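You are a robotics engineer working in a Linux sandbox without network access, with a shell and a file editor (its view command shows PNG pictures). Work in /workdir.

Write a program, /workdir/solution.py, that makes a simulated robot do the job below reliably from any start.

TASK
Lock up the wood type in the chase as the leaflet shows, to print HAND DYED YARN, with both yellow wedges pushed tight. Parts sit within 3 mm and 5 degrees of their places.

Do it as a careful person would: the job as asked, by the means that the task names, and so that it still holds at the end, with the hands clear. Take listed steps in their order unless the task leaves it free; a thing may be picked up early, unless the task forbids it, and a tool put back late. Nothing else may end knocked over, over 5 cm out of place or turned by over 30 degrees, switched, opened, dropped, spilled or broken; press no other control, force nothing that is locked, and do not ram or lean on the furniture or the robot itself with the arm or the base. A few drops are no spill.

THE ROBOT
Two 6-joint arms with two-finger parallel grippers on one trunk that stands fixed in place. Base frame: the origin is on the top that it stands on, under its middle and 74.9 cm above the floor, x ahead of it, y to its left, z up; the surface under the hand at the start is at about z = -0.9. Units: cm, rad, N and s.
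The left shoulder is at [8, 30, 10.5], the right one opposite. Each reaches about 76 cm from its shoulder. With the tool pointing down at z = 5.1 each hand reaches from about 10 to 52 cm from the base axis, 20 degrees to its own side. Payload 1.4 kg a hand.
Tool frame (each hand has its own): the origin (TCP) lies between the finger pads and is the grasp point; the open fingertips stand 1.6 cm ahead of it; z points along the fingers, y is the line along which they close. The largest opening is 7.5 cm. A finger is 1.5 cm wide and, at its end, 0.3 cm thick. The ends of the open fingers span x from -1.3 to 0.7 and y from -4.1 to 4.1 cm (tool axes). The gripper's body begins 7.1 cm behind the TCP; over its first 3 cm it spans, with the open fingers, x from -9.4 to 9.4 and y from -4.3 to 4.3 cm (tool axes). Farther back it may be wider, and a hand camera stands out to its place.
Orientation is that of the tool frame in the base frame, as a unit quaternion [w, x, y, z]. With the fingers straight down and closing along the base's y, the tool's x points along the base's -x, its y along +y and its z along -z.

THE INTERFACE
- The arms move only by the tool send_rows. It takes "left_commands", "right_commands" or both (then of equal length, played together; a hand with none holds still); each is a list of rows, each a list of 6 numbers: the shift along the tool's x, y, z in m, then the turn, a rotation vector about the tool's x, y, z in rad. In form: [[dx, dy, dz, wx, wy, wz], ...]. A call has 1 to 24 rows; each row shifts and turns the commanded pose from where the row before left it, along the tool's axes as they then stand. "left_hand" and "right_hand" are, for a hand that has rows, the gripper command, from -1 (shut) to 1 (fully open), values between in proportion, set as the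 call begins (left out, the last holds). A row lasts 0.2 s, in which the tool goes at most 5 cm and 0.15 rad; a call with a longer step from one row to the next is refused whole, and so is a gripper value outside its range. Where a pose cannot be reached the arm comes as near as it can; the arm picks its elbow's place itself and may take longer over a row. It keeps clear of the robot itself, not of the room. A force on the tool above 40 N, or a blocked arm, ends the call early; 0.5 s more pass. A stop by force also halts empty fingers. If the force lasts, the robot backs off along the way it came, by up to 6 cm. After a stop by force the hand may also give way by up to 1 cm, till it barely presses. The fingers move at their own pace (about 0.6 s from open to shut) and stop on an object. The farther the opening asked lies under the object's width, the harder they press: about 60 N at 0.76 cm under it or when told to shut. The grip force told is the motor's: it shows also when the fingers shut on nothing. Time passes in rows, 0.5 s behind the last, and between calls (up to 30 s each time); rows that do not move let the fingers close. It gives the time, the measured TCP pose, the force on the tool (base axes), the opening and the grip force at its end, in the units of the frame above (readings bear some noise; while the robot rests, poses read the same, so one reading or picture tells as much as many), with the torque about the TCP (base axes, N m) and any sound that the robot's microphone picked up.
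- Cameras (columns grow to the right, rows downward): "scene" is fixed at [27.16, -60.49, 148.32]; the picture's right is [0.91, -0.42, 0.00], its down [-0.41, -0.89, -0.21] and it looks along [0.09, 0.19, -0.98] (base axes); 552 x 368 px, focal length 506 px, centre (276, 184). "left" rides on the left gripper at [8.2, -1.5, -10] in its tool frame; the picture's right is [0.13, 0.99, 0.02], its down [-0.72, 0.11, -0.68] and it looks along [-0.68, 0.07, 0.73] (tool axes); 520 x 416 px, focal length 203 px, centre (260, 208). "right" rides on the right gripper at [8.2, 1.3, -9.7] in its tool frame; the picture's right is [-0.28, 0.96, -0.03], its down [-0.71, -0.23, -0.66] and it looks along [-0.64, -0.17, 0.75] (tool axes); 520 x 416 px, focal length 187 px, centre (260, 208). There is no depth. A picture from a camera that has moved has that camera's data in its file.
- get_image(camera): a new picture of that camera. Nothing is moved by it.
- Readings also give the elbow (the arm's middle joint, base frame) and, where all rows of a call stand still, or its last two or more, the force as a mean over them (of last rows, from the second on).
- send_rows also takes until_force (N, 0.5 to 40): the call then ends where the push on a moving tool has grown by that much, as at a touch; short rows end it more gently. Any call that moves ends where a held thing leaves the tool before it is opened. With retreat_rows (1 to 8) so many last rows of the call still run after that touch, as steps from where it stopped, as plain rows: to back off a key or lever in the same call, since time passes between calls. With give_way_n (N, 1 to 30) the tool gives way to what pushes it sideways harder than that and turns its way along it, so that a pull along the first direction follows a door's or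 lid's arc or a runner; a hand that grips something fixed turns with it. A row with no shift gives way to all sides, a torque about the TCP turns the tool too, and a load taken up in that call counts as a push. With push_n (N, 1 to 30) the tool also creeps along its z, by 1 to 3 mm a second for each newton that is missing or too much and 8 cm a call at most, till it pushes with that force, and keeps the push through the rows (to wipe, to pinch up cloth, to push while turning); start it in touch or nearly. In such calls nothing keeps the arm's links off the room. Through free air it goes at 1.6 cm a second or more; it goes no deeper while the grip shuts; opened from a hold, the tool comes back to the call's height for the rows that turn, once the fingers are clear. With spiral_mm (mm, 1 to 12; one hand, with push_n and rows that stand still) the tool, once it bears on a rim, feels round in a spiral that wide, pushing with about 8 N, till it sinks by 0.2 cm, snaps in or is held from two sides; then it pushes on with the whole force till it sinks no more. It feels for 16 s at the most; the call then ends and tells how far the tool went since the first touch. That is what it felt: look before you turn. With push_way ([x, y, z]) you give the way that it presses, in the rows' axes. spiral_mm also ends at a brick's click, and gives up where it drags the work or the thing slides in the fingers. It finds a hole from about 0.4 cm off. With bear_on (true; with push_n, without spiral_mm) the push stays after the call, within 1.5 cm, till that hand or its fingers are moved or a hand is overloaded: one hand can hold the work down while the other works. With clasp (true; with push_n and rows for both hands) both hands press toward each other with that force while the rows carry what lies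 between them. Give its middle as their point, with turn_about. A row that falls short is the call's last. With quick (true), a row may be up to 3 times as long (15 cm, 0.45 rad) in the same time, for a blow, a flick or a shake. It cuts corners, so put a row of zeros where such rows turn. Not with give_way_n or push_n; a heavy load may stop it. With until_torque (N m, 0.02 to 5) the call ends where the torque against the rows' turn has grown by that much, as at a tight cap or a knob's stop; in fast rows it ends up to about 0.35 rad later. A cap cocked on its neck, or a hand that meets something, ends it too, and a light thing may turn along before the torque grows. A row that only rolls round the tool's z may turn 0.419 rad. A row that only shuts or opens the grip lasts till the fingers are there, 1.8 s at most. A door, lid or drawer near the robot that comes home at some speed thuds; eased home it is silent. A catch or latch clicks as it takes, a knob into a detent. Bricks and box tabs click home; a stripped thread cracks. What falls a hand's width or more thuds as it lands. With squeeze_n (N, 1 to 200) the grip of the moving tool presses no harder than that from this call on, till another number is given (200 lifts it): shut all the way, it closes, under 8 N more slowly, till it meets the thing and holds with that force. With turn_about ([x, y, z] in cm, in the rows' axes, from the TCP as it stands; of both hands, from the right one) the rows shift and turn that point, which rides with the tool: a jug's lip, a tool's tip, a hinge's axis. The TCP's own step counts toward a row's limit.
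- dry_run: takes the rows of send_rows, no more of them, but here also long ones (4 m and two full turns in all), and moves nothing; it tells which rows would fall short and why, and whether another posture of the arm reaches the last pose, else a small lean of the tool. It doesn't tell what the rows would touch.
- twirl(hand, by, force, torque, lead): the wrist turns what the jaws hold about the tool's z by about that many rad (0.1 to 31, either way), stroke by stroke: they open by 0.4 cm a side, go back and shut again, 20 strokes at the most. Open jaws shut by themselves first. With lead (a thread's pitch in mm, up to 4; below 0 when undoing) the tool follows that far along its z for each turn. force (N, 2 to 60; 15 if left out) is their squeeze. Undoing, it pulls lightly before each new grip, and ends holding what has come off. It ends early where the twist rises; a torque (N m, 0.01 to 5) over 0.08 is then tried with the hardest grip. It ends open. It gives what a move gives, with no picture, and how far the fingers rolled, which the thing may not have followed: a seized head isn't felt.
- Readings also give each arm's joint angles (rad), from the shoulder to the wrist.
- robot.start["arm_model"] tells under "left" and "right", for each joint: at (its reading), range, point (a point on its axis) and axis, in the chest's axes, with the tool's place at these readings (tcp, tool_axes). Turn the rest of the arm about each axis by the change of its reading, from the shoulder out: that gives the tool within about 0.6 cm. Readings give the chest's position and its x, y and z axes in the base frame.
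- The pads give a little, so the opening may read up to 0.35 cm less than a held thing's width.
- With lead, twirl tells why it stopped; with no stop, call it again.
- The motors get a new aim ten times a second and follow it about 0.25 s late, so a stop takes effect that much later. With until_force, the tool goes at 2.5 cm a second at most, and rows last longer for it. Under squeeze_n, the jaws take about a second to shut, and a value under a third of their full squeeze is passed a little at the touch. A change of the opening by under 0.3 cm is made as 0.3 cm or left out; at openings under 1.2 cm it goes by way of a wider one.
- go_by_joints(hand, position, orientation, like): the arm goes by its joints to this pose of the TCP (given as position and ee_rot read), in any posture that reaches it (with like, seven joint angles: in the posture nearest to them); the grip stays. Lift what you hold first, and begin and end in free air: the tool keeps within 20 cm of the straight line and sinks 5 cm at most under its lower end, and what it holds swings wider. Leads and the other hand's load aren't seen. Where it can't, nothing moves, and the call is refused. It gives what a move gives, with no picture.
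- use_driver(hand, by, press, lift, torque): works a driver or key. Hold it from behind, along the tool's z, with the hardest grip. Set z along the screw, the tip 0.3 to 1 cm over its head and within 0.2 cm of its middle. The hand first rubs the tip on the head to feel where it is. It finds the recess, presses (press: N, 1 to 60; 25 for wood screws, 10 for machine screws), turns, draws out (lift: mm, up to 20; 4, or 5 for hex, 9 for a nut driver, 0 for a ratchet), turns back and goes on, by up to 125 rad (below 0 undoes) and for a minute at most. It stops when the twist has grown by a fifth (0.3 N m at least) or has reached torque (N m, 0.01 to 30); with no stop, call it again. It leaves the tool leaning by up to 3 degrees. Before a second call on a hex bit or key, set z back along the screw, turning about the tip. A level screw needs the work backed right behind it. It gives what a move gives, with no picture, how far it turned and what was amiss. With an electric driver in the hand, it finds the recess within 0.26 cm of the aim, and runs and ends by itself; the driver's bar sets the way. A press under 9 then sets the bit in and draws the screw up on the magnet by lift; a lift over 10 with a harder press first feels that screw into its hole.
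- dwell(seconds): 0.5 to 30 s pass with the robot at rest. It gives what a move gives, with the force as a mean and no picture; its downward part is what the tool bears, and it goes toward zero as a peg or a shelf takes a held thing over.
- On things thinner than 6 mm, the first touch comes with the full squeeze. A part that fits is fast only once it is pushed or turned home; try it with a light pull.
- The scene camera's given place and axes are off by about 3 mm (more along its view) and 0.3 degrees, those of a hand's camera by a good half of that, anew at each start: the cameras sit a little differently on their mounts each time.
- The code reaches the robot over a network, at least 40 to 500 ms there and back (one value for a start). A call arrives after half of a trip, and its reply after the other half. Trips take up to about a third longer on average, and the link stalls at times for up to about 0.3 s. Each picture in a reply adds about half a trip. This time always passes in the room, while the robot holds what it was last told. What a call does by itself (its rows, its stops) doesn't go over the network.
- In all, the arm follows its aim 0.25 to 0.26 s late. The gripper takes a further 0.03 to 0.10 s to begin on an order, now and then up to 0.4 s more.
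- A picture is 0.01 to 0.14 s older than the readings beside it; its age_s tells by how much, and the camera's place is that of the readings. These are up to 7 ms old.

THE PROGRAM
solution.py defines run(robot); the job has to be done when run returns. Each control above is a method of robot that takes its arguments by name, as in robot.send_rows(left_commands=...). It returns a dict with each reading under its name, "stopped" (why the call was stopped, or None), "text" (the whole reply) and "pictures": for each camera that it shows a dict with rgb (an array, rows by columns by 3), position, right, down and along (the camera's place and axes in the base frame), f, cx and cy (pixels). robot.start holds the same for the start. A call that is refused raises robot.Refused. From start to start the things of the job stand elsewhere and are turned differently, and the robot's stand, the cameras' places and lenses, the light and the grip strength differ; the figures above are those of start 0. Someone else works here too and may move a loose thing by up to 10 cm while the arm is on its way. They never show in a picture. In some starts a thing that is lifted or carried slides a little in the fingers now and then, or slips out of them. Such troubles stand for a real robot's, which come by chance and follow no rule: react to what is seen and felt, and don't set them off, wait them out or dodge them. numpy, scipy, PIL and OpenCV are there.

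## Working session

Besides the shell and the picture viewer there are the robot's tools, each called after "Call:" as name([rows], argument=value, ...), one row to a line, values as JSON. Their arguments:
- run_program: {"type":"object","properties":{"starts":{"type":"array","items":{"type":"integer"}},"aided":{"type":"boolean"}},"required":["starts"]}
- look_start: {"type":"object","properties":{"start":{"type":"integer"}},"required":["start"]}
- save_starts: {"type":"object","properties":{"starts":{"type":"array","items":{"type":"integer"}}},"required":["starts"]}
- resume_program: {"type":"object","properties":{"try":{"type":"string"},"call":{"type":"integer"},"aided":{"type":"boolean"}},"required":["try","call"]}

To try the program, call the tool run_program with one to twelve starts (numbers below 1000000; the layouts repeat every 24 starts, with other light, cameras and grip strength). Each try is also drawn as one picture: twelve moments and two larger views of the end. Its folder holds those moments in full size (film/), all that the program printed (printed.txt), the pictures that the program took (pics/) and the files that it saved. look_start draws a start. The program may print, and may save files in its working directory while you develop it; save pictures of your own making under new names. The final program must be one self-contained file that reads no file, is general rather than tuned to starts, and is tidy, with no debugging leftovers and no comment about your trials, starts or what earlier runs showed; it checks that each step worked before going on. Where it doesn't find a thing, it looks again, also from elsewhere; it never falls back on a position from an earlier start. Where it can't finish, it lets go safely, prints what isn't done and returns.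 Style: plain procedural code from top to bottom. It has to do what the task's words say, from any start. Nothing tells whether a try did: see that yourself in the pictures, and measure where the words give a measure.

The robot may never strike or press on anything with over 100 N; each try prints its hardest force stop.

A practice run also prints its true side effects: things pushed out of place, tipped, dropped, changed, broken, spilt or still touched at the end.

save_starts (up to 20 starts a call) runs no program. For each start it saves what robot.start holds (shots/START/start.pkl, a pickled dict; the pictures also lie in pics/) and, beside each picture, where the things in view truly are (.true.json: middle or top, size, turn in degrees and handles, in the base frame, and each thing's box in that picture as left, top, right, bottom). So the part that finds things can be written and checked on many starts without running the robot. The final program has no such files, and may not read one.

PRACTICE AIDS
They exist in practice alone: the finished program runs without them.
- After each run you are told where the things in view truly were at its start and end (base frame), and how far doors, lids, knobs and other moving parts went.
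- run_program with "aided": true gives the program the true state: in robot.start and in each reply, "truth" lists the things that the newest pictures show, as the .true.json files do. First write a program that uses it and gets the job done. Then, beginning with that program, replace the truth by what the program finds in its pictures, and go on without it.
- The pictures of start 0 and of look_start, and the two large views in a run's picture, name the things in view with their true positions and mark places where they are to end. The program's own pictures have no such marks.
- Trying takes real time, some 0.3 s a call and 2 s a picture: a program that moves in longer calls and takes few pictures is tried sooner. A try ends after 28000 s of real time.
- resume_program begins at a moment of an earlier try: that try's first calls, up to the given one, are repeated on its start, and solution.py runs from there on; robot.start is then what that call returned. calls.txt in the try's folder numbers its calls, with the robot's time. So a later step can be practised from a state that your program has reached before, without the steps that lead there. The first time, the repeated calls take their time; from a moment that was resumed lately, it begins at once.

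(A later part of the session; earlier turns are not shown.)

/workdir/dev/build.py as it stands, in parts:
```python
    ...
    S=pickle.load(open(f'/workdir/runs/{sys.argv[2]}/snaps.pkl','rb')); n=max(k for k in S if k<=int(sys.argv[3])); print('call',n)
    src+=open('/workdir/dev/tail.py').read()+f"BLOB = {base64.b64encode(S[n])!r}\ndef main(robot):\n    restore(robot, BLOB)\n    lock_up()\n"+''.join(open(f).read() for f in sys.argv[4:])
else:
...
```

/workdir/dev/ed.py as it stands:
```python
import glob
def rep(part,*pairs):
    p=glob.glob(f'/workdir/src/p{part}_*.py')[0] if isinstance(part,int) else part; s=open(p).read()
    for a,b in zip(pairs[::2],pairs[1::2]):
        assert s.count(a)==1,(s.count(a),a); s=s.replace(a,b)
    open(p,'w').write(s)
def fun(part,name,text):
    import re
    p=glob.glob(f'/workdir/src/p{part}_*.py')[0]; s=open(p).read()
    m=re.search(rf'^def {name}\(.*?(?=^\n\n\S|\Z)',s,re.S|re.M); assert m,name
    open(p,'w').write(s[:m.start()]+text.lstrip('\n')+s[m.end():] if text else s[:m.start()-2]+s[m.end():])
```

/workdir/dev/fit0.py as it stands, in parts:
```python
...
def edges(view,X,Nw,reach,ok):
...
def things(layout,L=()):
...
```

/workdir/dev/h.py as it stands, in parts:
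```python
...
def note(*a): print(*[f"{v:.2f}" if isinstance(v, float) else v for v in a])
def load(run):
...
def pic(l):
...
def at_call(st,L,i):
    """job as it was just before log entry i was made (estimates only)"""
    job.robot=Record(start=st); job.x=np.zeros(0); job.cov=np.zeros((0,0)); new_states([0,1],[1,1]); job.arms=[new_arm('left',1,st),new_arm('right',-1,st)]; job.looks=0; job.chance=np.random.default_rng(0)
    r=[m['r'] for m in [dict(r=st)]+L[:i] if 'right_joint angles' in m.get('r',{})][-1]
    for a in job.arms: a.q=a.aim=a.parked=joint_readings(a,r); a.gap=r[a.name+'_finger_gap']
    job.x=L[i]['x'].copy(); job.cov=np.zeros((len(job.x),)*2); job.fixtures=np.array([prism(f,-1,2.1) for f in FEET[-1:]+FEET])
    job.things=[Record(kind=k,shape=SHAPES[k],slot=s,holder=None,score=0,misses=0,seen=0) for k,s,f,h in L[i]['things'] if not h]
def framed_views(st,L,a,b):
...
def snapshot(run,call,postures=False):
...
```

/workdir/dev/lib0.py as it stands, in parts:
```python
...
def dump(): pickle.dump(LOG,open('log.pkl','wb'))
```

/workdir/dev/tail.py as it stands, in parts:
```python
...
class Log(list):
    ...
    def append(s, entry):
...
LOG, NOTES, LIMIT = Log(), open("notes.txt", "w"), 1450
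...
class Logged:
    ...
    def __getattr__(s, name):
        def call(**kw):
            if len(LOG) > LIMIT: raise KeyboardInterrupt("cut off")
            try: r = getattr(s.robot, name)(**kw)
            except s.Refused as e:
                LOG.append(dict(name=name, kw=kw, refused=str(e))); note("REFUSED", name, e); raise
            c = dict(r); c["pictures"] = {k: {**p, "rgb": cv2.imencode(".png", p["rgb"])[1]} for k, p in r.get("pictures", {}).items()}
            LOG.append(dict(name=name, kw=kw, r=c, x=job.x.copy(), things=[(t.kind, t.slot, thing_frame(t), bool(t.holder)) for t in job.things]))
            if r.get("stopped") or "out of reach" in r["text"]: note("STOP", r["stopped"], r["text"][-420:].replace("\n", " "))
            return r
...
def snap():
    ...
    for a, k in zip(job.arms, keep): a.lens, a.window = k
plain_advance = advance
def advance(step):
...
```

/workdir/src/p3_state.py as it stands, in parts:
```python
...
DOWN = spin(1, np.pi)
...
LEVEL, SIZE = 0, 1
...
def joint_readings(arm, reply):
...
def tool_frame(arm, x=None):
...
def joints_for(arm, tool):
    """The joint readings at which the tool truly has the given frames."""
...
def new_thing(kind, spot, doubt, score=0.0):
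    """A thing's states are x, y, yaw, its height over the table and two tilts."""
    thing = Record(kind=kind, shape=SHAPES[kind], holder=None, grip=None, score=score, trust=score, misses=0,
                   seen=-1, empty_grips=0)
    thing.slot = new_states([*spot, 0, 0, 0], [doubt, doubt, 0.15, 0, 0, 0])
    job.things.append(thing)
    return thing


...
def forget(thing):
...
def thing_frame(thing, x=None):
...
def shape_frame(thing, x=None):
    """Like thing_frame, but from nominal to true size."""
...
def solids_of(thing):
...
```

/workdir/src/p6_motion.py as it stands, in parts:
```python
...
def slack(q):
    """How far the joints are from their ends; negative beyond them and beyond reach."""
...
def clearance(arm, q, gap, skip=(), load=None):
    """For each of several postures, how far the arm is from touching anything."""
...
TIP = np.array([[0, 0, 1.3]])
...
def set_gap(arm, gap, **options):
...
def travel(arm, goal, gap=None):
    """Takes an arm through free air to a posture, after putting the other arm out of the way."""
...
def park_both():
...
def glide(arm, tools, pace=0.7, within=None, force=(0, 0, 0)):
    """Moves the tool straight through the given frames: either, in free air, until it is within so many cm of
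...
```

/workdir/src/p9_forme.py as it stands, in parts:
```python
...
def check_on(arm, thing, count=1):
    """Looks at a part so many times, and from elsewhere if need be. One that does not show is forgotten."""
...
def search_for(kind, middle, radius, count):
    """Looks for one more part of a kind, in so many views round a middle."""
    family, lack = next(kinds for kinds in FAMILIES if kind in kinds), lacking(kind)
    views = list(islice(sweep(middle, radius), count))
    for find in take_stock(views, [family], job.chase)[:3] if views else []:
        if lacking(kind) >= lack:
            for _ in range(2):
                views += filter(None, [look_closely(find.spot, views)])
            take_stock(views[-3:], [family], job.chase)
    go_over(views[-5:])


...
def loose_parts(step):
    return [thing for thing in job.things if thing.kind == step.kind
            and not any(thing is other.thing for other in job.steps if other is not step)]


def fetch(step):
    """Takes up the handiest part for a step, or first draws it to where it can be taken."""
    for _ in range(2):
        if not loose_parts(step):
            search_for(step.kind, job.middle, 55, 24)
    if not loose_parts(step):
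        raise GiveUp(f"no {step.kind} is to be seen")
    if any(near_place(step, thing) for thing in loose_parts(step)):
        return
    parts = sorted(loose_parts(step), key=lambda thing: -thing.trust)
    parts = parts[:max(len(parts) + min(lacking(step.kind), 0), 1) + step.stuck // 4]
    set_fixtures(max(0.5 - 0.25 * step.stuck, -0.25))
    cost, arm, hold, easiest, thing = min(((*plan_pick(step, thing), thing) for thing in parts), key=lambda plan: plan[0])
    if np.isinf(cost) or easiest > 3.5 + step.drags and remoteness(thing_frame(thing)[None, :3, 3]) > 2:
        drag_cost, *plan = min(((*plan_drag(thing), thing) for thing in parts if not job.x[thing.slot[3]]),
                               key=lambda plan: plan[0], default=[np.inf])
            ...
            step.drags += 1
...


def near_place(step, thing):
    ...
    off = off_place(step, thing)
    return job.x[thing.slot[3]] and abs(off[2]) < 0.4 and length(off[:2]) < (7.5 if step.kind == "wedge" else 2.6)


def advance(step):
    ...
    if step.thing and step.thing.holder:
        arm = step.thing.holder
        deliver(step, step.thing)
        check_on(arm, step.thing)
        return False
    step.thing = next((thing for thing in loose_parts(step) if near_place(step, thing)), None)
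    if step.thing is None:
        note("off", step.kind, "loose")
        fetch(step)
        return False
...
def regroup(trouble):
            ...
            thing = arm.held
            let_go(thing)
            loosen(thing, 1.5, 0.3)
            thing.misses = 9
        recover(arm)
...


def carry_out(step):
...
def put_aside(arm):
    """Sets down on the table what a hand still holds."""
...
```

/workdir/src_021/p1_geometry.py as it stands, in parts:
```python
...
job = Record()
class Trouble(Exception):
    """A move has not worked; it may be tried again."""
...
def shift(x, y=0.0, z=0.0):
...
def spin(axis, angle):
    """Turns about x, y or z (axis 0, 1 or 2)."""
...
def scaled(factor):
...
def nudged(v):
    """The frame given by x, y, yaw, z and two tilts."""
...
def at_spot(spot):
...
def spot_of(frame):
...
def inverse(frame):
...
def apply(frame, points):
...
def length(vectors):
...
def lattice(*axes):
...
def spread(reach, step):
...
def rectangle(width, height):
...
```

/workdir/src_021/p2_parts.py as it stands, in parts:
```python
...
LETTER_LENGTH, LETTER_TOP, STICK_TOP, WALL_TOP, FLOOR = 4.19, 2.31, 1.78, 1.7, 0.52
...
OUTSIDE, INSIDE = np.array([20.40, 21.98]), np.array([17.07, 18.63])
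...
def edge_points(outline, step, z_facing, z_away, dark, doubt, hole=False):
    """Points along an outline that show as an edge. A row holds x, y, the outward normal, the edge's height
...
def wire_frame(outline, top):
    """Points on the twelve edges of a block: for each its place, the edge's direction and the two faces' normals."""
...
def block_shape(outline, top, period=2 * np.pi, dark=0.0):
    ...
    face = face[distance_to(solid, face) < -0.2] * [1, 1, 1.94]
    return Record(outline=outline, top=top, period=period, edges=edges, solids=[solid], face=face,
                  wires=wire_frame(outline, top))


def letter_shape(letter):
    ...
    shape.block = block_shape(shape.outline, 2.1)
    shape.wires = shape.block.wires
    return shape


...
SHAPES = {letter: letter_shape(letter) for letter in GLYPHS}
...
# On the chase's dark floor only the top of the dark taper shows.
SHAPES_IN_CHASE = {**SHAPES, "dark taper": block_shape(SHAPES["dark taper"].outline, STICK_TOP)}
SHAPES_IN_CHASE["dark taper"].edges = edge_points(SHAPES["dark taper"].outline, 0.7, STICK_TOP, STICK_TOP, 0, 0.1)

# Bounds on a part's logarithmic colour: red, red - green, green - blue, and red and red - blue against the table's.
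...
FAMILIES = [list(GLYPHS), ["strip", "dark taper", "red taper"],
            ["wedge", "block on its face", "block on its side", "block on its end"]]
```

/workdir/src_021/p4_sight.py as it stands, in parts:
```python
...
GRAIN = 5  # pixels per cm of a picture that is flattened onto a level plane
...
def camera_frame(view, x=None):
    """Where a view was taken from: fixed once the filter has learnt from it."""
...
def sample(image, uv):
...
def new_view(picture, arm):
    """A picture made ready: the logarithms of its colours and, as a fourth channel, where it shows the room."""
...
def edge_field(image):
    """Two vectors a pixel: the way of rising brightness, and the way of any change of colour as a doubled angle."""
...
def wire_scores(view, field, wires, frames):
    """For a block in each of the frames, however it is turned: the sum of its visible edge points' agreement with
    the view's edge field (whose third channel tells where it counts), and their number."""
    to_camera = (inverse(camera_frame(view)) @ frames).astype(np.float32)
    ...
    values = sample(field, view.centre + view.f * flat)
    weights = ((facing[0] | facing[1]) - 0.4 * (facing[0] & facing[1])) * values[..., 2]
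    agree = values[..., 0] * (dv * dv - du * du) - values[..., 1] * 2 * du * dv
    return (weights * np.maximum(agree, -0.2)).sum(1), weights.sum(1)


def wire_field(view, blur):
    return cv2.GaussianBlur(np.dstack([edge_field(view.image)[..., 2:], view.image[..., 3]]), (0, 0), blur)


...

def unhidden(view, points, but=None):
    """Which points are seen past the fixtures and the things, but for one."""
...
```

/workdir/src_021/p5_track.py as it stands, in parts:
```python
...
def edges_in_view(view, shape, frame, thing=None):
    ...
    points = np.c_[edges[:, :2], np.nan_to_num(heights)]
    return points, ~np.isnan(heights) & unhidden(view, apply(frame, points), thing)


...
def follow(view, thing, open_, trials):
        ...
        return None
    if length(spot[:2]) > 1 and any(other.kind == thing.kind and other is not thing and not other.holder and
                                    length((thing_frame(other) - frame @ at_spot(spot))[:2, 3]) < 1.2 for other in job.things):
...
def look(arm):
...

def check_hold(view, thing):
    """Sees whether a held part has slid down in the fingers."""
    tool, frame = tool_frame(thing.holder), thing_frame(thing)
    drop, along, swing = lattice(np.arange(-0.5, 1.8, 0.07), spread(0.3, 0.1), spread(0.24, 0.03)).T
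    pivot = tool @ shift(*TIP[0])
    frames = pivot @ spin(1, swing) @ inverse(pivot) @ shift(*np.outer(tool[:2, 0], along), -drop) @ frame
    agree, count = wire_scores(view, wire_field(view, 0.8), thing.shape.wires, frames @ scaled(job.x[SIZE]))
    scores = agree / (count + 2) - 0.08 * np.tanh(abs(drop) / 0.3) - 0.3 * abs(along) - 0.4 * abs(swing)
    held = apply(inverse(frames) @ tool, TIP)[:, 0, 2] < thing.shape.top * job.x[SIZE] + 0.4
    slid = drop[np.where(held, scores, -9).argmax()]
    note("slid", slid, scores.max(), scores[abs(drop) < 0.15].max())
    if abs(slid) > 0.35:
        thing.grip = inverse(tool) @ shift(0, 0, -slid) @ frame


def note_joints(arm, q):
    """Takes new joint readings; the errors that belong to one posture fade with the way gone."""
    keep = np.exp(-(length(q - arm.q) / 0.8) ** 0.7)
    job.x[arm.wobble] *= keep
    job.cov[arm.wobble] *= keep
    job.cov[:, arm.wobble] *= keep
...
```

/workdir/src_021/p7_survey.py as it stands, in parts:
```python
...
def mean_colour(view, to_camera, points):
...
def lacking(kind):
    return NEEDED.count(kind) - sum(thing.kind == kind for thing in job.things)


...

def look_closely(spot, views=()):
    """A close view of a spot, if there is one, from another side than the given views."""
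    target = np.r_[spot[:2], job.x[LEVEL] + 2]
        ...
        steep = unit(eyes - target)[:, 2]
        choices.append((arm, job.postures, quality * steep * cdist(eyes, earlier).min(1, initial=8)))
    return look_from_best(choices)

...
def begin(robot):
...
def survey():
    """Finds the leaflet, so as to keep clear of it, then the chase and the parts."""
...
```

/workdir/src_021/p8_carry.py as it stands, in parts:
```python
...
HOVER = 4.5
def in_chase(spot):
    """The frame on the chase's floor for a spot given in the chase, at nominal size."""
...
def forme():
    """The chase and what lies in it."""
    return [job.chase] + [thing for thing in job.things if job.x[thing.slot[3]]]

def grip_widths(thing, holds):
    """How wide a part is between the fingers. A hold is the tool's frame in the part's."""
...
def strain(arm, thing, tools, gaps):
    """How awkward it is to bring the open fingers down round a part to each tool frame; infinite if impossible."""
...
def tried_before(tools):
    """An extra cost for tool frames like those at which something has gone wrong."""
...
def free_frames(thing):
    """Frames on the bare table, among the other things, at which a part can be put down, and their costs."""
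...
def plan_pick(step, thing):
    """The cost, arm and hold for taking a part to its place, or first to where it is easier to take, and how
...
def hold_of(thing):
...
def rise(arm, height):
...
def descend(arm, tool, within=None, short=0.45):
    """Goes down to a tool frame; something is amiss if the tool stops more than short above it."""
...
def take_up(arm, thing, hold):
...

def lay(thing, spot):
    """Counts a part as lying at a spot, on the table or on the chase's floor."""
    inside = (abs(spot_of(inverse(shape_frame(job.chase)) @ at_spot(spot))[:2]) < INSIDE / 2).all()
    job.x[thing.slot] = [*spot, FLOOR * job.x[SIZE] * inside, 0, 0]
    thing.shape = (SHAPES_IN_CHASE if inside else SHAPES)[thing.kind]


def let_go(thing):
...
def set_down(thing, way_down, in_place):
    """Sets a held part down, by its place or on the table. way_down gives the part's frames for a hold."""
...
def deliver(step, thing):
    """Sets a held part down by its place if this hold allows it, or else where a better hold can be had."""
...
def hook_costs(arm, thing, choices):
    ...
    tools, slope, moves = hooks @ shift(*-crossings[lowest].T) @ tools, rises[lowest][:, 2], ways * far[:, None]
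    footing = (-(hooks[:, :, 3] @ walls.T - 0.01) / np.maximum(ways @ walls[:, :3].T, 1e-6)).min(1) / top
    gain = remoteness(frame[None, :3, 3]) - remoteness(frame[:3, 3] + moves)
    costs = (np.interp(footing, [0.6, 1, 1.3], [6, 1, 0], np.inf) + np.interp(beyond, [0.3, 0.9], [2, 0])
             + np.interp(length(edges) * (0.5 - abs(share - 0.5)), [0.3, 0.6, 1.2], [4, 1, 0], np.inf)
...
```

```bash
cd /workdir && cat > /tmp/e2.py <<'E'
exec(open('dev/ed.py').read())
rep(2,"""    shape.wires = shape.block.wires
""","""    x, y, across_x, across_y = shape.edges[::2, :4].T
    glyph = np.stack([np.c_[x, y, 0 * x + LETTER_TOP], np.c_[-across_y, across_x, 0 * x], *[np.outer(x * 0 + 1, [0, 0, 1])] * 2], 1)
    shape.wires, shape.all_wires = shape.block.wires, np.vstack([shape.block.wires, glyph])
""",
"""    return Record(outline=outline, top=top, period=period, edges=edges, solids=[solid], face=face,
                  wires=wire_frame(outline, top))
""","""    wires = wire_frame(outline, top)
    return Record(outline=outline, top=top, period=period, edges=edges, solids=[solid], face=face, wires=wires, all_wires=wires)
""",
"""SHAPES_IN_CHASE = {**SHAPES, "dark taper": block_shape(SHAPES["dark taper"].outline, STICK_TOP)}
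SHAPES_IN_CHASE["dark taper"].edges = edge_points(SHAPES["dark taper"].outline, 0.7, STICK_TOP, STICK_TOP, 0, 0.1)
""","""DARK_IN_CHASE = block_shape(SHAPES["dark taper"].outline, STICK_TOP)
DARK_IN_CHASE.edges = edge_points(DARK_IN_CHASE.outline, 0.7, STICK_TOP, STICK_TOP, 0, 0.1)

# Mixtures of the logarithmic colours in which a part stands out from the chase's floor.
GLOW = {"wedge": [0, 1, -0.6], "strip": [1, 0, -0.6], "red taper": [1, 0, -0.6]}
""")
rep(3,"seen=-1, empty_grips=0)","seen=-1, empty_grips=0, seated=False)")
fun(4,'unhidden','''def all_solids(but=None):
    return np.concatenate([job.fixtures] + [solids_of(thing) for thing in job.things if thing is not but])


def first_hits(solids, starts, ends):
    """After what share of their length straight lines meet one of the solids; 1 where they meet none."""
    start = solids[..., :3] @ starts.T + solids[..., 3:] + 0.05
    rate = solids[..., :3] @ (ends - starts).T + 1e-9
    enter = np.where(rate < 0, -start / rate, 0.004).max(1)
    leave = np.where(rate > 0, -start / rate, 1).min(1)
    return np.where(enter < leave, enter, 1).min(0)
''')
rep(5,"""    return points, ~np.isnan(heights) & unhidden(view, apply(frame, points), thing)
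""","""    free = first_hits(all_solids(thing), apply(frame, points), camera_frame(view)[:3, 3]) == 1
    return points, ~np.isnan(heights) & free
""",
"""    if length(spot[:2]) > 1 and any(""","""    if thing.seated and thing.kind in GLOW and mean_colour(view, to_camera[0] @ at_spot(spot), thing.shape.face) @ GLOW[thing.kind] < -0.15:
        return None
    if length(spot[:2]) > 1 and any(""")
rep(4,"""    the view's edge field (whose third channel tells where it counts), and their number.""","""    a wire field, and their number.""",
"""* values[..., 2]
""","""* values[..., 2] * (points[..., 2] < values[..., 3] + 0.4)
""")
fun(4,'wire_field','''def depth_map(view, solids):
    """How far ahead of the camera each pixel meets one of the solids, up to 100 cm."""
    rows, columns = view.image.shape[:2]
    camera, uv = camera_frame(view), lattice(np.arange(0.5, rows, 2), np.arange(0.5, columns, 2))[:, ::-1]
    ends = apply(camera, 100 * np.c_[(uv - view.centre) / view.f, np.ones(len(uv))]).reshape(len(uv) // (columns // 2), -1, 3)
    return cv2.resize(np.float32([100 * first_hits(solids, camera[None, :3, 3], row) for row in ends]), (columns, rows))


def wire_field(view, blur, depth=100):
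    """For each pixel: the way of its edge as a doubled angle, whether it shows the room, and its depth."""
    field = cv2.GaussianBlur(np.dstack([edge_field(view.image)[..., 2:], view.image[..., 3]]), (0, 0), blur)
    return np.dstack([field, np.broadcast_to(np.float32(depth), field.shape[:2])])
''')
fun(5,'check_hold','''def check_hold(view, thing):
    """Sees whether a held part has slid down in the fingers, or sits elsewhere in them than it should."""
    tool, frame, field = tool_frame(thing.holder), thing_frame(thing), wire_field(view, 0.8)
    pivot, found = tool @ shift(*TIP[0]), []
    for offsets, fine in ((spread(0.3, 0.1), 1), (spread(3, 0.15), 0)):
        drop, along, swing = lattice(np.arange(-0.5, 1.8, 0.07), offsets, spread(0.04 + 0.2 * fine, 0.03)).T
        moves = shift(*np.outer(tool[:2, 0], along), -drop)
        frames = pivot @ spin(1, swing) @ inverse(pivot) @ moves @ frame
        agree, count = wire_scores(view, field, thing.shape.wires, frames @ scaled(job.x[SIZE]))
        scores = agree / (count + 2) - 0.08 * np.tanh(abs(drop) / 0.3) - 0.3 * np.minimum(abs(along), 0.4) - 0.4 * abs(swing)
        scores[apply(inverse(frames) @ tool, TIP)[:, 0, 2] > thing.shape.top * job.x[SIZE] + 0.4] = -9
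        found.append((scores.max(), moves[scores.argmax()]))
    (score, move), (other_score, other_move) = found
    note("slid", -move[2, 3], score, other_score, other_move[:3, 3])
    if score < 0.3 and other_score > score + 0.05:
        thing.grip = inverse(tool) @ other_move @ frame
        raise Trouble(f"the {thing.kind} sits badly in the fingers")
    if abs(move[2, 3]) > 0.35:
        thing.grip = inverse(tool) @ shift(0, 0, move[2, 3]) @ frame
''')
rep(7,'''def look_closely(spot, views=()):
    """A close view of a spot, if there is one, from another side than the given views."""''','''def look_closely(spot, views=(), apart=8):
    """A close view of a spot, if there is one, from so far apart from the given views."""''',"initial=8","initial=apart")
rep(8,"if job.x[thing.slot[3]]]","if thing.seated]")
fun(8,'lay','''def lay(thing, spot):
    """Counts a part as lying at a spot, on the table or seated on the chase's floor."""
    thing.seated = (abs(spot_of(inverse(shape_frame(job.chase)) @ at_spot(spot))[:2]) < INSIDE / 2).all()
    job.x[thing.slot] = [*spot, FLOOR * job.x[SIZE] * thing.seated, 0, 0]
    thing.shape = DARK_IN_CHASE if thing.seated and thing.kind == "dark taper" else SHAPES[thing.kind]
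''')
rep(8,"""    let_go(thing)
    rise(arm, HOVER)
""","""    turned = thing_frame(thing)[2, 2] < 0.8
    let_go(thing)
    if turned:
        glide(arm, tool_frame(arm) @ shift(0, 0, -2.5), 0.5)
    rise(arm, HOVER)
""")
rep(9,"return job.x[thing.slot[3]] and abs","return thing.seated and abs")
open('src/p8z_fallen.py','w').write('''

# ---------------------------------------------------------------- parts that have fallen or do not sit flat

FACES = np.array([np.eye(4), spin(0, np.pi), *(spin(axis, side * np.pi / 2) for axis in (0, 1) for side in (1, -1))])
FLIPS = np.array([np.eye(4), *(spin(axis, np.pi) for axis in range(3))])
COMPASS = spin(2, np.arange(8) * np.pi / 4)[:, :3, 0].astype(np.float32)


def relief(middle, solids):
    """The heights of the table and the solids, a little shrunk, within 25 cm of a middle."""
    points = lattice(*[spread(25, 1 / GRAIN)] * 2, [job.x[LEVEL]])[:, [1, 0, 2]] + [*middle, 0]
    hits = [first_hits(solids, row + [0, 0, 6], row) for row in points.reshape(-1, 50 * GRAIN + 1, 3)]
    heights = cv2.erode(np.float32(job.x[LEVEL] + 6 - 6 * np.array(hits)), np.ones((3, 3)))
    return Record(corner=points[0, :2], heights=heights[..., None])


def skin(shape):
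    """Points close together on a block's edges."""
    low, high = (np.c_[shape.outline, np.full(4, z)] for z in (0, shape.top))
    pairs = zip([*low, *high, *low], [*np.roll(low, 1, 0), *np.roll(high, 1, 0), *high])
    return np.vstack([np.linspace(a, b, int(length(b - a) / 0.7) + 2)[1:] for a, b in pairs]).astype(np.float32)


def footing(shape, frames, ground):
    """For a part in each frame: how far it floats above a relief, and how far it would be from balancing on it."""
    points = apply(np.float32(frames @ scaled(job.x[SIZE])), skin(shape))
    gaps = points[..., 2] - sample(ground.heights, (points[..., :2] - ground.corner) * GRAIN)[..., 0]
    least = gaps.min(1, keepdims=True)
    props = (points - points.mean(1, keepdims=True)) @ COMPASS.T - 5 * (gaps - least)[..., None]
    return least[:, 0], np.maximum(-props.max(1).min(1), 0)


def jostled(shape, frames, stray):
    """The frames shifted and turned at random about the part's middle, by about so many cm."""
    middle, half = shift(0, 0, shape.top / 2), np.ptp(shape.outline, axis=0) / 2
    scales = stray / np.array([1, 1, half.max(), 1, max(half[1], 1.2), max(half[0], 1.2)])
    changes = job.chance.normal(0, scales, (len(frames), 6)) * (job.chance.random((len(frames), 6)) < 0.6)
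    return frames @ middle @ nudged(changes) @ inverse(middle)


def tumbled(shape, middle, stray, ground):
    """Random frames in which a part may have come to rest near a middle."""
    count, chance = 3000, job.chance
    faces = chance.choice(FACES[:4 if shape.outline.max() > 4 else 6], count)
    extents = np.ptp(apply(faces, skin(shape)[::3]), axis=1)[:, :2]
    tilts = chance.uniform(-1, 1, (count, 2)) * np.minimum(2.6 / extents, 0.8) * (chance.random((count, 2)) < 0.55)
    frames = (shift(*chance.normal(middle, stray, (count, 2)).T) @ spin(2, chance.uniform(0, 2 * np.pi, count))
              @ spin(1, tilts[:, 0]) @ spin(0, tilts[:, 1]) @ faces @ shift(0, 0, -shape.top / 2))
    gaps, imbalance = footing(shape, frames, ground)
    return (shift(0, 0, -gaps) @ frames)[imbalance < 0.6]


def locate(shape, views, middle, stray, but=None):
    """The frame, however it is turned, in which a part best shows near a middle, and how clearly it does."""
    solids = all_solids(but)
    ground, depths = relief(middle, solids), [depth_map(view, solids) for view in views]

    def merits(frames, wires):
        agree, count = sum(np.array(wire_scores(view, field, wires, frames @ scaled(job.x[SIZE]))) for view, field in zip(views, fields))
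        gaps, imbalance = footing(shape, frames, ground)
        return ((agree - 0.12 * count) / (0.5 * len(views) * len(shape.wires))
                - 0.15 * np.maximum(abs(gaps) - 0.15, 0) - 0.05 * imbalance)

    fields = [wire_field(view, 1.6, depth) for view, depth in zip(views, depths)]
    batches = (tumbled(shape, middle, stray, ground) for _ in range(int(40 * stray)))
    frames = np.vstack([batch[np.argsort(-merits(batch, shape.wires))[:3]] for batch in batches if len(batch)])
    for round_, step in enumerate(np.geomspace(0.3, 0.04, 14)):
        if round_ == 5:
            fields = [wire_field(view, 0.9, depth) for view, depth in zip(views, depths)]
            centre = shift(*shape.wires[:, 0].mean(0))
            frames = (frames[:, None] @ centre @ FLIPS @ inverse(centre)).reshape(-1, 4, 4)
        tries = np.concatenate([frames, jostled(shape, np.tile(frames, (3000 // len(frames), 1, 1)), step)])
        scores = merits(tries, shape.all_wires if round_ >= 5 else shape.wires).reshape(-1, len(frames))
        frames = tries.reshape(-1, len(frames), 4, 4)[scores.argmax(0), np.arange(len(frames))]
        frames = frames[np.argsort(-scores.max(0))[:int(0.6 * len(frames)) + 2]]
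    return frames[0], scores.max()


def place_thing(kind, frame):
    """Adds a part that lies in a frame. One that is not upright counts as a plain block with its top towards +x."""
    shape, axis = SHAPES[kind], abs(frame[2, :3]).argmax()
    if frame[2, 2] < abs(frame[2, axis]):
        sizes = np.r_[np.ptp(shape.outline[:, 0]), (shape.outline[2:, 1] - shape.outline[:2, 1]).mean(), shape.top]
        up, top = np.eye(3)[axis] * np.sign(frame[2, axis]), np.eye(3)[2 if axis < 2 else sizes[:2].argmin()]
        turn = shift(*shape.outline.mean(0) * job.x[SIZE], shape.top / 2 * job.x[SIZE])
        turn[:3, :3] = np.transpose([top, np.cross(up, top), up])
        width, depth, height = sizes @ abs(turn[:3, :3])
        kind, frame = f"{kind} fallen on face {axis}", frame @ turn @ shift(0, 0, -height / 2 * job.x[SIZE])
        SHAPES[kind] = block_shape(rectangle(width, depth), height, np.pi)
    thing = new_thing(kind, spot_of(frame), 0.15, 1)
    lay(thing, spot_of(frame))
    if abs(apply(inverse(thing_frame(thing)) @ frame, np.c_[thing.shape.outline, np.zeros(4)])[:, 2]).max() > 0.55:
        yaw, *tilts = Rotation.from_matrix(frame[:3, :3]).as_euler("ZXY")
        job.x[thing.slot], thing.seated = [*frame[:2, 3], yaw, frame[2, 3] - job.x[LEVEL], *tilts], False
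    return thing


def look_round(middle):
    views = []
    for _ in range(4):
        views += filter(None, [look_closely(middle, views, 16)])
    return views


def find_fallen(kind, middle, stray):
    """Looks from several sides for a part that has fallen near a middle. True if it is found."""
    views = look_round(middle)
    keep_case(kind, views, middle, stray)  # dev
    frame, score = locate(SHAPES[kind], views, middle, stray) if views else (None, 0)
    if score > 0.2:
        thing = place_thing(kind, frame)
        note("located", thing.kind, job.x[thing.slot], thing.seated, score)
    return score > 0.2


def quarter_turns(arm, thing, hold, frames, costs):
    """The cost and the frame for setting a fallen part down at one of the frames, turned so that it tips upright."""
    half_width, half_height = thing.shape.outline[:, 0].max() * job.x[SIZE], thing.shape.top / 2 * job.x[SIZE]
    plans = [(np.inf, None)]
    for angle, cost in ((1.57, 0), (1.4, 0.3), (1.25, 1), (1.12, 2.5), (1.0, 5), (0, 30)):
        turned = shift(0, 0, half_width * np.sin(angle) + half_height * np.cos(angle)) @ spin(1, -angle) @ shift(0, 0, -half_height)
        if (turned @ hold)[2, 2] < -0.3 and len(frames):
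            total = cost + costs + strain(arm, thing, shift(0, 0, 0.5) @ frames @ turned @ hold, grip_widths(thing, hold) + 0.5)
            plans.append((total.min(), frames[total.argmin()] @ turned))
    return min(plans, key=lambda plan: plan[0])


def plan_turn(thing):
    """Like plan_pick, for giving a fallen part a quarter turn."""
    yaw, tilt, along = lattice(np.arange(4) * np.pi / 2, spread(0.9, 0.15), spread(1, 1) * 0.25 * thing.shape.outline.max()).T
    height = np.maximum(thing.shape.top / 2 * job.x[SIZE], 1.05 + 0.2 * abs(tilt))
    holds = shift(0, 0, height) @ spin(2, yaw) @ shift(along) @ DOWN @ spin(1, -tilt) @ shift(0, 0, -1.1)
    holds = holds[grip_widths(thing, holds) < 5.5]
    (frames, detours), plans = free_frames(thing), [(np.inf, None, None, np.inf)]
    for arm in job.arms:
        tools = thing_frame(thing) @ holds
        costs = strain(arm, thing, tools, grip_widths(thing, holds) + 1.5) + 2 * tried_before(tools) + 3 * abs(holds[:, 0, 1])
        for i in np.argsort(costs + 4 * holds[:, 0, 2])[:min(np.isfinite(costs).sum(), 12)]:
            plans.append((costs[i] + quarter_turns(arm, thing, holds[i], frames, detours)[0], arm, holds[i], costs.min() - 3))
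    return min(plans, key=lambda plan: plan[0])


def turn_up(kind, thing):
    """Sets a held, fallen part down with a quarter turn and sees how it lies then."""
    cost, frame = quarter_turns(thing.holder, thing, hold_of(thing), *free_frames(thing))
    if np.isinf(cost):
        raise Trouble(f"there is nowhere to put the {kind} down")
    note("turn", cost, frame[:3, 3], frame[2, 2])
    set_down(thing, lambda hold: shift(0, 0, [0.7, 0.1]) @ frame, False)
    forget(thing)
    find_fallen(kind, frame[:2, 3], 1.5)
''')
rep(9,"""    return [thing for thing in job.things if thing.kind == step.kind
""","""    return [thing for thing in job.things if thing.kind.split(" fallen")[0] == step.kind
""",
"""    cost, arm, hold, easiest, thing = min(((*plan_pick(step, thing), thing) for thing in parts), key=lambda plan: plan[0])
""","""    plans = [(*(plan_pick(step, thing) if thing.kind == step.kind else plan_turn(thing)), thing) for thing in parts]
    cost, arm, hold, easiest, thing = min(plans, key=lambda plan: plan[0])
""",
"return thing.seated and abs","return thing.kind == step.kind and thing.seated and abs",
"""        arm = step.thing.holder
        deliver(step, step.thing)
        check_on(arm, step.thing)
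        return False
""","""        arm = step.thing.holder
        if step.thing.kind != step.kind:
            turn_up(step.kind, step.thing)
            return False
        deliver(step, step.thing)
        check_on(arm, step.thing)
        return False
""")
rep(7,'sum(thing.kind == kind for thing in job.things)','sum(thing.kind.split(" fallen")[0] == kind for thing in job.things)')
rep(8,"footing = (-(hooks","stance = (-(hooks","np.interp(footing,","np.interp(stance,")
rep('dev/tail.py',"plain_advance = advance","""def keep_case(kind, views, middle, stray, but=None):
    snap(); pickle.dump(dict(call=len(LOG), kind=kind, middle=middle, stray=stray, but=but and but.slot[0], truth=[l for l in TRUTH[-4:]],
        views=[dict(arm=v.arm.name, f=v.f, rgb=v.rgb, centre=v.centre, frame=v.frame, gap=v.gap, q=v.q) for v in views]), CASES); CASES.flush()
CASES, TRUTH = open("cases.pkl", "wb"), []
plain_advance = advance""","""            c = dict(r);""","""            if name == "get_image": TRUTH[:] = TRUTH[-4:] + [r.get("truth", [])]
            c = dict(r);""")
open('dev/m_drop.py','w').write('''
def toss(thing, rng, near):
    arm = thing.holder
    for _ in range(300):
        if near: frame = in_chase([*rng.uniform(-11, 11, 2), rng.uniform(-3.1, 3.1)])
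        else:
            frames = free_frames(thing)[0]; frame = frames[rng.integers(len(frames))]
        frame = frame @ shift(0, 0, rng.uniform(4, 7)) @ spin(0, rng.normal(0, 0.4)) @ spin(1, rng.normal(0, 0.4) * (thing.kind not in FAMILIES[1]))
        q = joints_for(arm, frame @ hold_of(thing))
        if slack(q) > 0.1 and clearance(arm, q[None], arm.gap + 1, load=thing)[0] > 1: break
    travel(arm, q); set_gap(arm, arm.gap + 1); set_gap(arm, 0)
    note("tossed", thing.kind, frame[:3, 3], frame[2, 2])
    return frame[:2, 3] + rng.normal(0, 2, 2)
def main(robot):
    begin(robot); survey(); rng = np.random.default_rng(int(abs(job.middle[0]) * 1000))
    for step in job.steps[:5]:
        carry_out(step)
    keep_case("strip", look_round(job.x[step.thing.slot[:2]]), job.x[step.thing.slot[:2]], 1, step.thing)
    for n, j in enumerate([9, 16, 6, 14, 7, 17, 11, 15, 10, 12]):
        step = job.steps[j]
        try:
            for _ in range(3):
                if not (step.thing and step.thing.holder): fetch(step)
            thing = step.thing
            middle = toss(thing, rng, rng.random() < 0.55)
            let_go(thing); forget(thing)
            if not find_fallen(step.kind, middle, 4): continue
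            for _ in range(3):
                thing = step.thing = job.things[-1]
                if "fallen" not in thing.kind or not thing.kind.startswith(step.kind): break
                cost, arm, hold, _ = plan_turn(thing); note("plan turn", cost, hold)
                if np.isinf(cost): break
                take_up(arm, thing, hold); turn_up(step.kind, thing)
        except (Trouble, GiveUp, AttributeError) as trouble:
            note("TROUBLE", trouble)
            for arm in job.arms: put_aside(arm)
    park_both()
''')
E
python /tmp/e2.py && python dev/build.py dev dev/m_drop.py && cat > dev/z7.py <<'E'
exec(open('dev/h.py').read())
st,L=load('021_start16'); snapshot('021_start16',853); t=job.steps[-1].thing; arm=t.holder
for n in(856,858):
    arm.q=joint_readings(arm,L[n-2]['r']); v=new_view(pic(L[n-1]),arm); g=t.grip
    try: check_hold(v,t)
    except Trouble as e: print(e)
    t.grip=g
st,L=load('021_start5'); V=framed_views(st,L,1001,1056); V=[V[0],V[2],V[-2],V[-1]]; job.chase=[t for t in job.things if t.kind=='chase'][0]
for k in('red taper','dark taper','E'):
    t=[t for t in job.things if t.kind==k][0]; t0=time.time(); f,s=locate(t.shape,V,job.x[t.slot[:2]],1,t)
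    print(k,time.time()-t0,s,apply(inverse(thing_frame(t))@f,np.c_[t.shape.outline,np.zeros(4)]).round(1).tolist())
snapshot('021_start5',300)
for k,R in(('E',spin(1,np.pi/2)),('strip',spin(0,np.pi/2)),('wedge',spin(0,np.pi/2))):
    t=[t for t in job.things if t.kind==k and not job.x[t.slot[3]]][0]; f=thing_frame(t)@shift(0,0,{'E':1.45,'strip':.6,'wedge':.85}[k])@R; forget(t); t=place_thing(k,f); t0=time.time(); c,a,h,e=plan_turn(t)
    print(t.kind,job.x[t.slot],c,e,time.time()-t0, h is not None and (h[:3,2],quarter_turns(a,t,h,*free_frames(t))[1][2,2]))
E
python dev/z7.py
```

```text
2474 lines
slid 0.41 0.18 0.18 [ 0.   -0.   -0.41]
slid 0.48 0.18 0.21 [-2.8   0.43  0.01]Traceback (most recent call last):
  File "/workdir/dev/z7.py", line 8, in <module>
    st,L=load('021_start5'); V=framed_views(st,L,1001,1056); V=[V[0],V[2],V[-2],V[-1]]; job.chase=[t for t in job.things if t.kind=='chase'][0]
                               ~~~~~~~~~~~~^^^^^^^^^^^^^^^^
  File "<string>", line 91, in framed_views
  File "/workdir/src/p5_track.py", line 137, in take_in
    matches = [(thing, follow(view, thing, open_, trials)) for thing in job.things
                       ~~~~~~^^^^^^^^^^^^^^^^^^^^^^^^^^^^
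  File "/workdir/src/p5_track.py", line 85, in follow
    if thing.seated and thing.kind in GLOW and mean_colour(view, to_camera[0] @ at_spot(spot), thing.shape.face) @ GLOW[thing.kind] < -0.15:
       ^^^^^^^^^^^^
AttributeError: 'types.SimpleNamespace' object has no attribute 'seated'
```

```bash
cd /workdir && python - <<'E'
import glob,numpy as np,collections
D=collections.defaultdict(list)
for d in sorted(glob.glob('runs/02[01]_*/notes.txt')):
    cur=[]
    for l in open(d):
        w=l.split()
        if len(w)>2 and w[1]=='grip': k=w[2] if len(w[2])>1 else 'letter'
        if len(w)>2 and w[1]=='deliver': cur=[]
        if len(w)>2 and w[1]=='slid':
            cur.append(float(w[3]))
            if len(cur)==2: D[k].append((round(max(cur),2),d[5:-10].replace('start',''),int(w[0])))
for k,v in D.items(): print(k,len(v),np.median([x[0] for x in v]),sorted(v)[:7])
E
python - <<'E'
exec(open('/workdir/dev/ed.py').read())
rep('/workdir/dev/h.py',"score=0,misses=0,seen=0)","score=0,misses=0,seen=0,seated=bool(job.x[s[3]]))","job.chance=np.random.default_rng(0)\n    if postures","job.chance=np.random.default_rng(0)\n    for t in job.things: vars(t).setdefault('seated',bool(job.x[t.slot[3]])); SHAPES.setdefault(t.kind,t.shape)\n    if postures")
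E
python dev/z7.py
```

```text
letter 271 0.53 [(0.32, '020_4', 344), (0.35, '020_1', 575), (0.35, '020_14', 88), (0.35, '021_17', 421), (0.35, '021_20', 538), (0.36, '021_20', 421), (0.37, '020_7', 364)]
strip 48 0.485 [(0.15, '021_18', 415), (0.25, '020_7', 444), (0.27, '021_14', 467), (0.3, '021_20', 351), (0.31, '020_12', 373), (0.35, '021_21', 205), (0.36, '021_21', 219)]
dark 28 0.47 [(0.16, '020_6', 599), (0.17, '021_17', 547), (0.3, '020_0', 558), (0.36, '021_22', 631), (0.37, '020_7', 689), (0.4, '021_14', 792), (0.41, '020_13', 613)]
red 35 0.49 [(0.24, '021_14', 888), (0.25, '020_4', 657), (0.3, '020_2', 749), (0.3, '020_4', 680), (0.31, '020_13', 663), (0.31, '021_22', 708), (0.32, '020_6', 665)]
wedge 63 0.54 [(0.24, '021_16', 858), (0.26, '021_16', 868), (0.38, '021_5', 969), (0.4, '020_7', 884), (0.41, '021_22', 1052), (0.43, '020_1', 745), (0.43, '020_4', 758)]
slid 0.41 0.18 0.18 [ 0.   -0.   -0.41]
slid 0.48 0.18 0.21 [-2.8   0.43  0.01]
red taper 5.338237285614014 0.3490421673616872 [[-7.4, -1.7, 1.5], [5.8, 0.7, -0.0], [5.8, 1.4, -0.0], [-7.5, 1.2, 1.4]]
dark taper 5.4772117137908936 0.26036790434734186 [[-7.3, -1.8, 0.2], [7.7, -1.7, 0.5], [7.7, -1.0, 0.5], [-7.3, 1.3, 0.2]]
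E 3.881699562072754 0.38860866828335683 [[-1.6, -2.3, 0.4], [1.3, -2.3, 0.2], [1.2, 1.9, -0.0], [-1.8, 1.8, 0.2]]
E fallen on face 0 [ -3.54 -10.31   2.54   0.     0.     0.  ] 1.9071435846925757 -2.753977056134801 3.2021021842956543 (array([-0.56,  0.  , -0.83]), np.float64(0.16996714290024104))
strip fallen on face 1 [ 52.05 -42.43  -0.54   0.     0.     0.  ] 7.752111853375674 0.006213370957113273 1.94510817527771 (array([-0., -0., -1.]), np.float64(0.4356824462767121))
wedge fallen on face 1 [ 59.46 -18.01  -2.93   0.     0.     0.  ] 2.825199767839474 -2.31583796014607 1.6502437591552734 (array([-0.56,  0.  , -0.83]), np.float64(0.3153223623952687))
```

```bash
cd /workdir && cat > /tmp/e3.py <<'E'
exec(open('dev/ed.py').read())
import re
old=re.search(r'^def check_hold\(.*?(?=^\n\n\S)',open('src_021/p5_track.py').read(),re.S|re.M).group(0)
fun(5,'check_hold',old.replace('slid down in the fingers."""','slid down in the fingers. Returns how clearly it shows there."""')+"    return scores.max()\n")
rep(3,"empty_grips=0,","empty_grips=0, poor_holds=0,")
rep(8,"""    for _ in range(2):
        check_hold(look(arm), thing)
        descend(arm, tools(2.9)[0], 0.15)
""","""    clarity = 0
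    for _ in range(2):
        clarity = max(clarity, check_hold(look(arm), thing))
        descend(arm, tools(2.9)[0], 0.15)
    if in_place and clarity < 0.29 and thing.poor_holds < 2:
        thing.poor_holds += 1
        raise Trouble(f"the {thing.kind} sits badly in the fingers")
""")
E
python /tmp/e3.py && python dev/build.py dev dev/m_drop.py
```

```text
2473 lines
```

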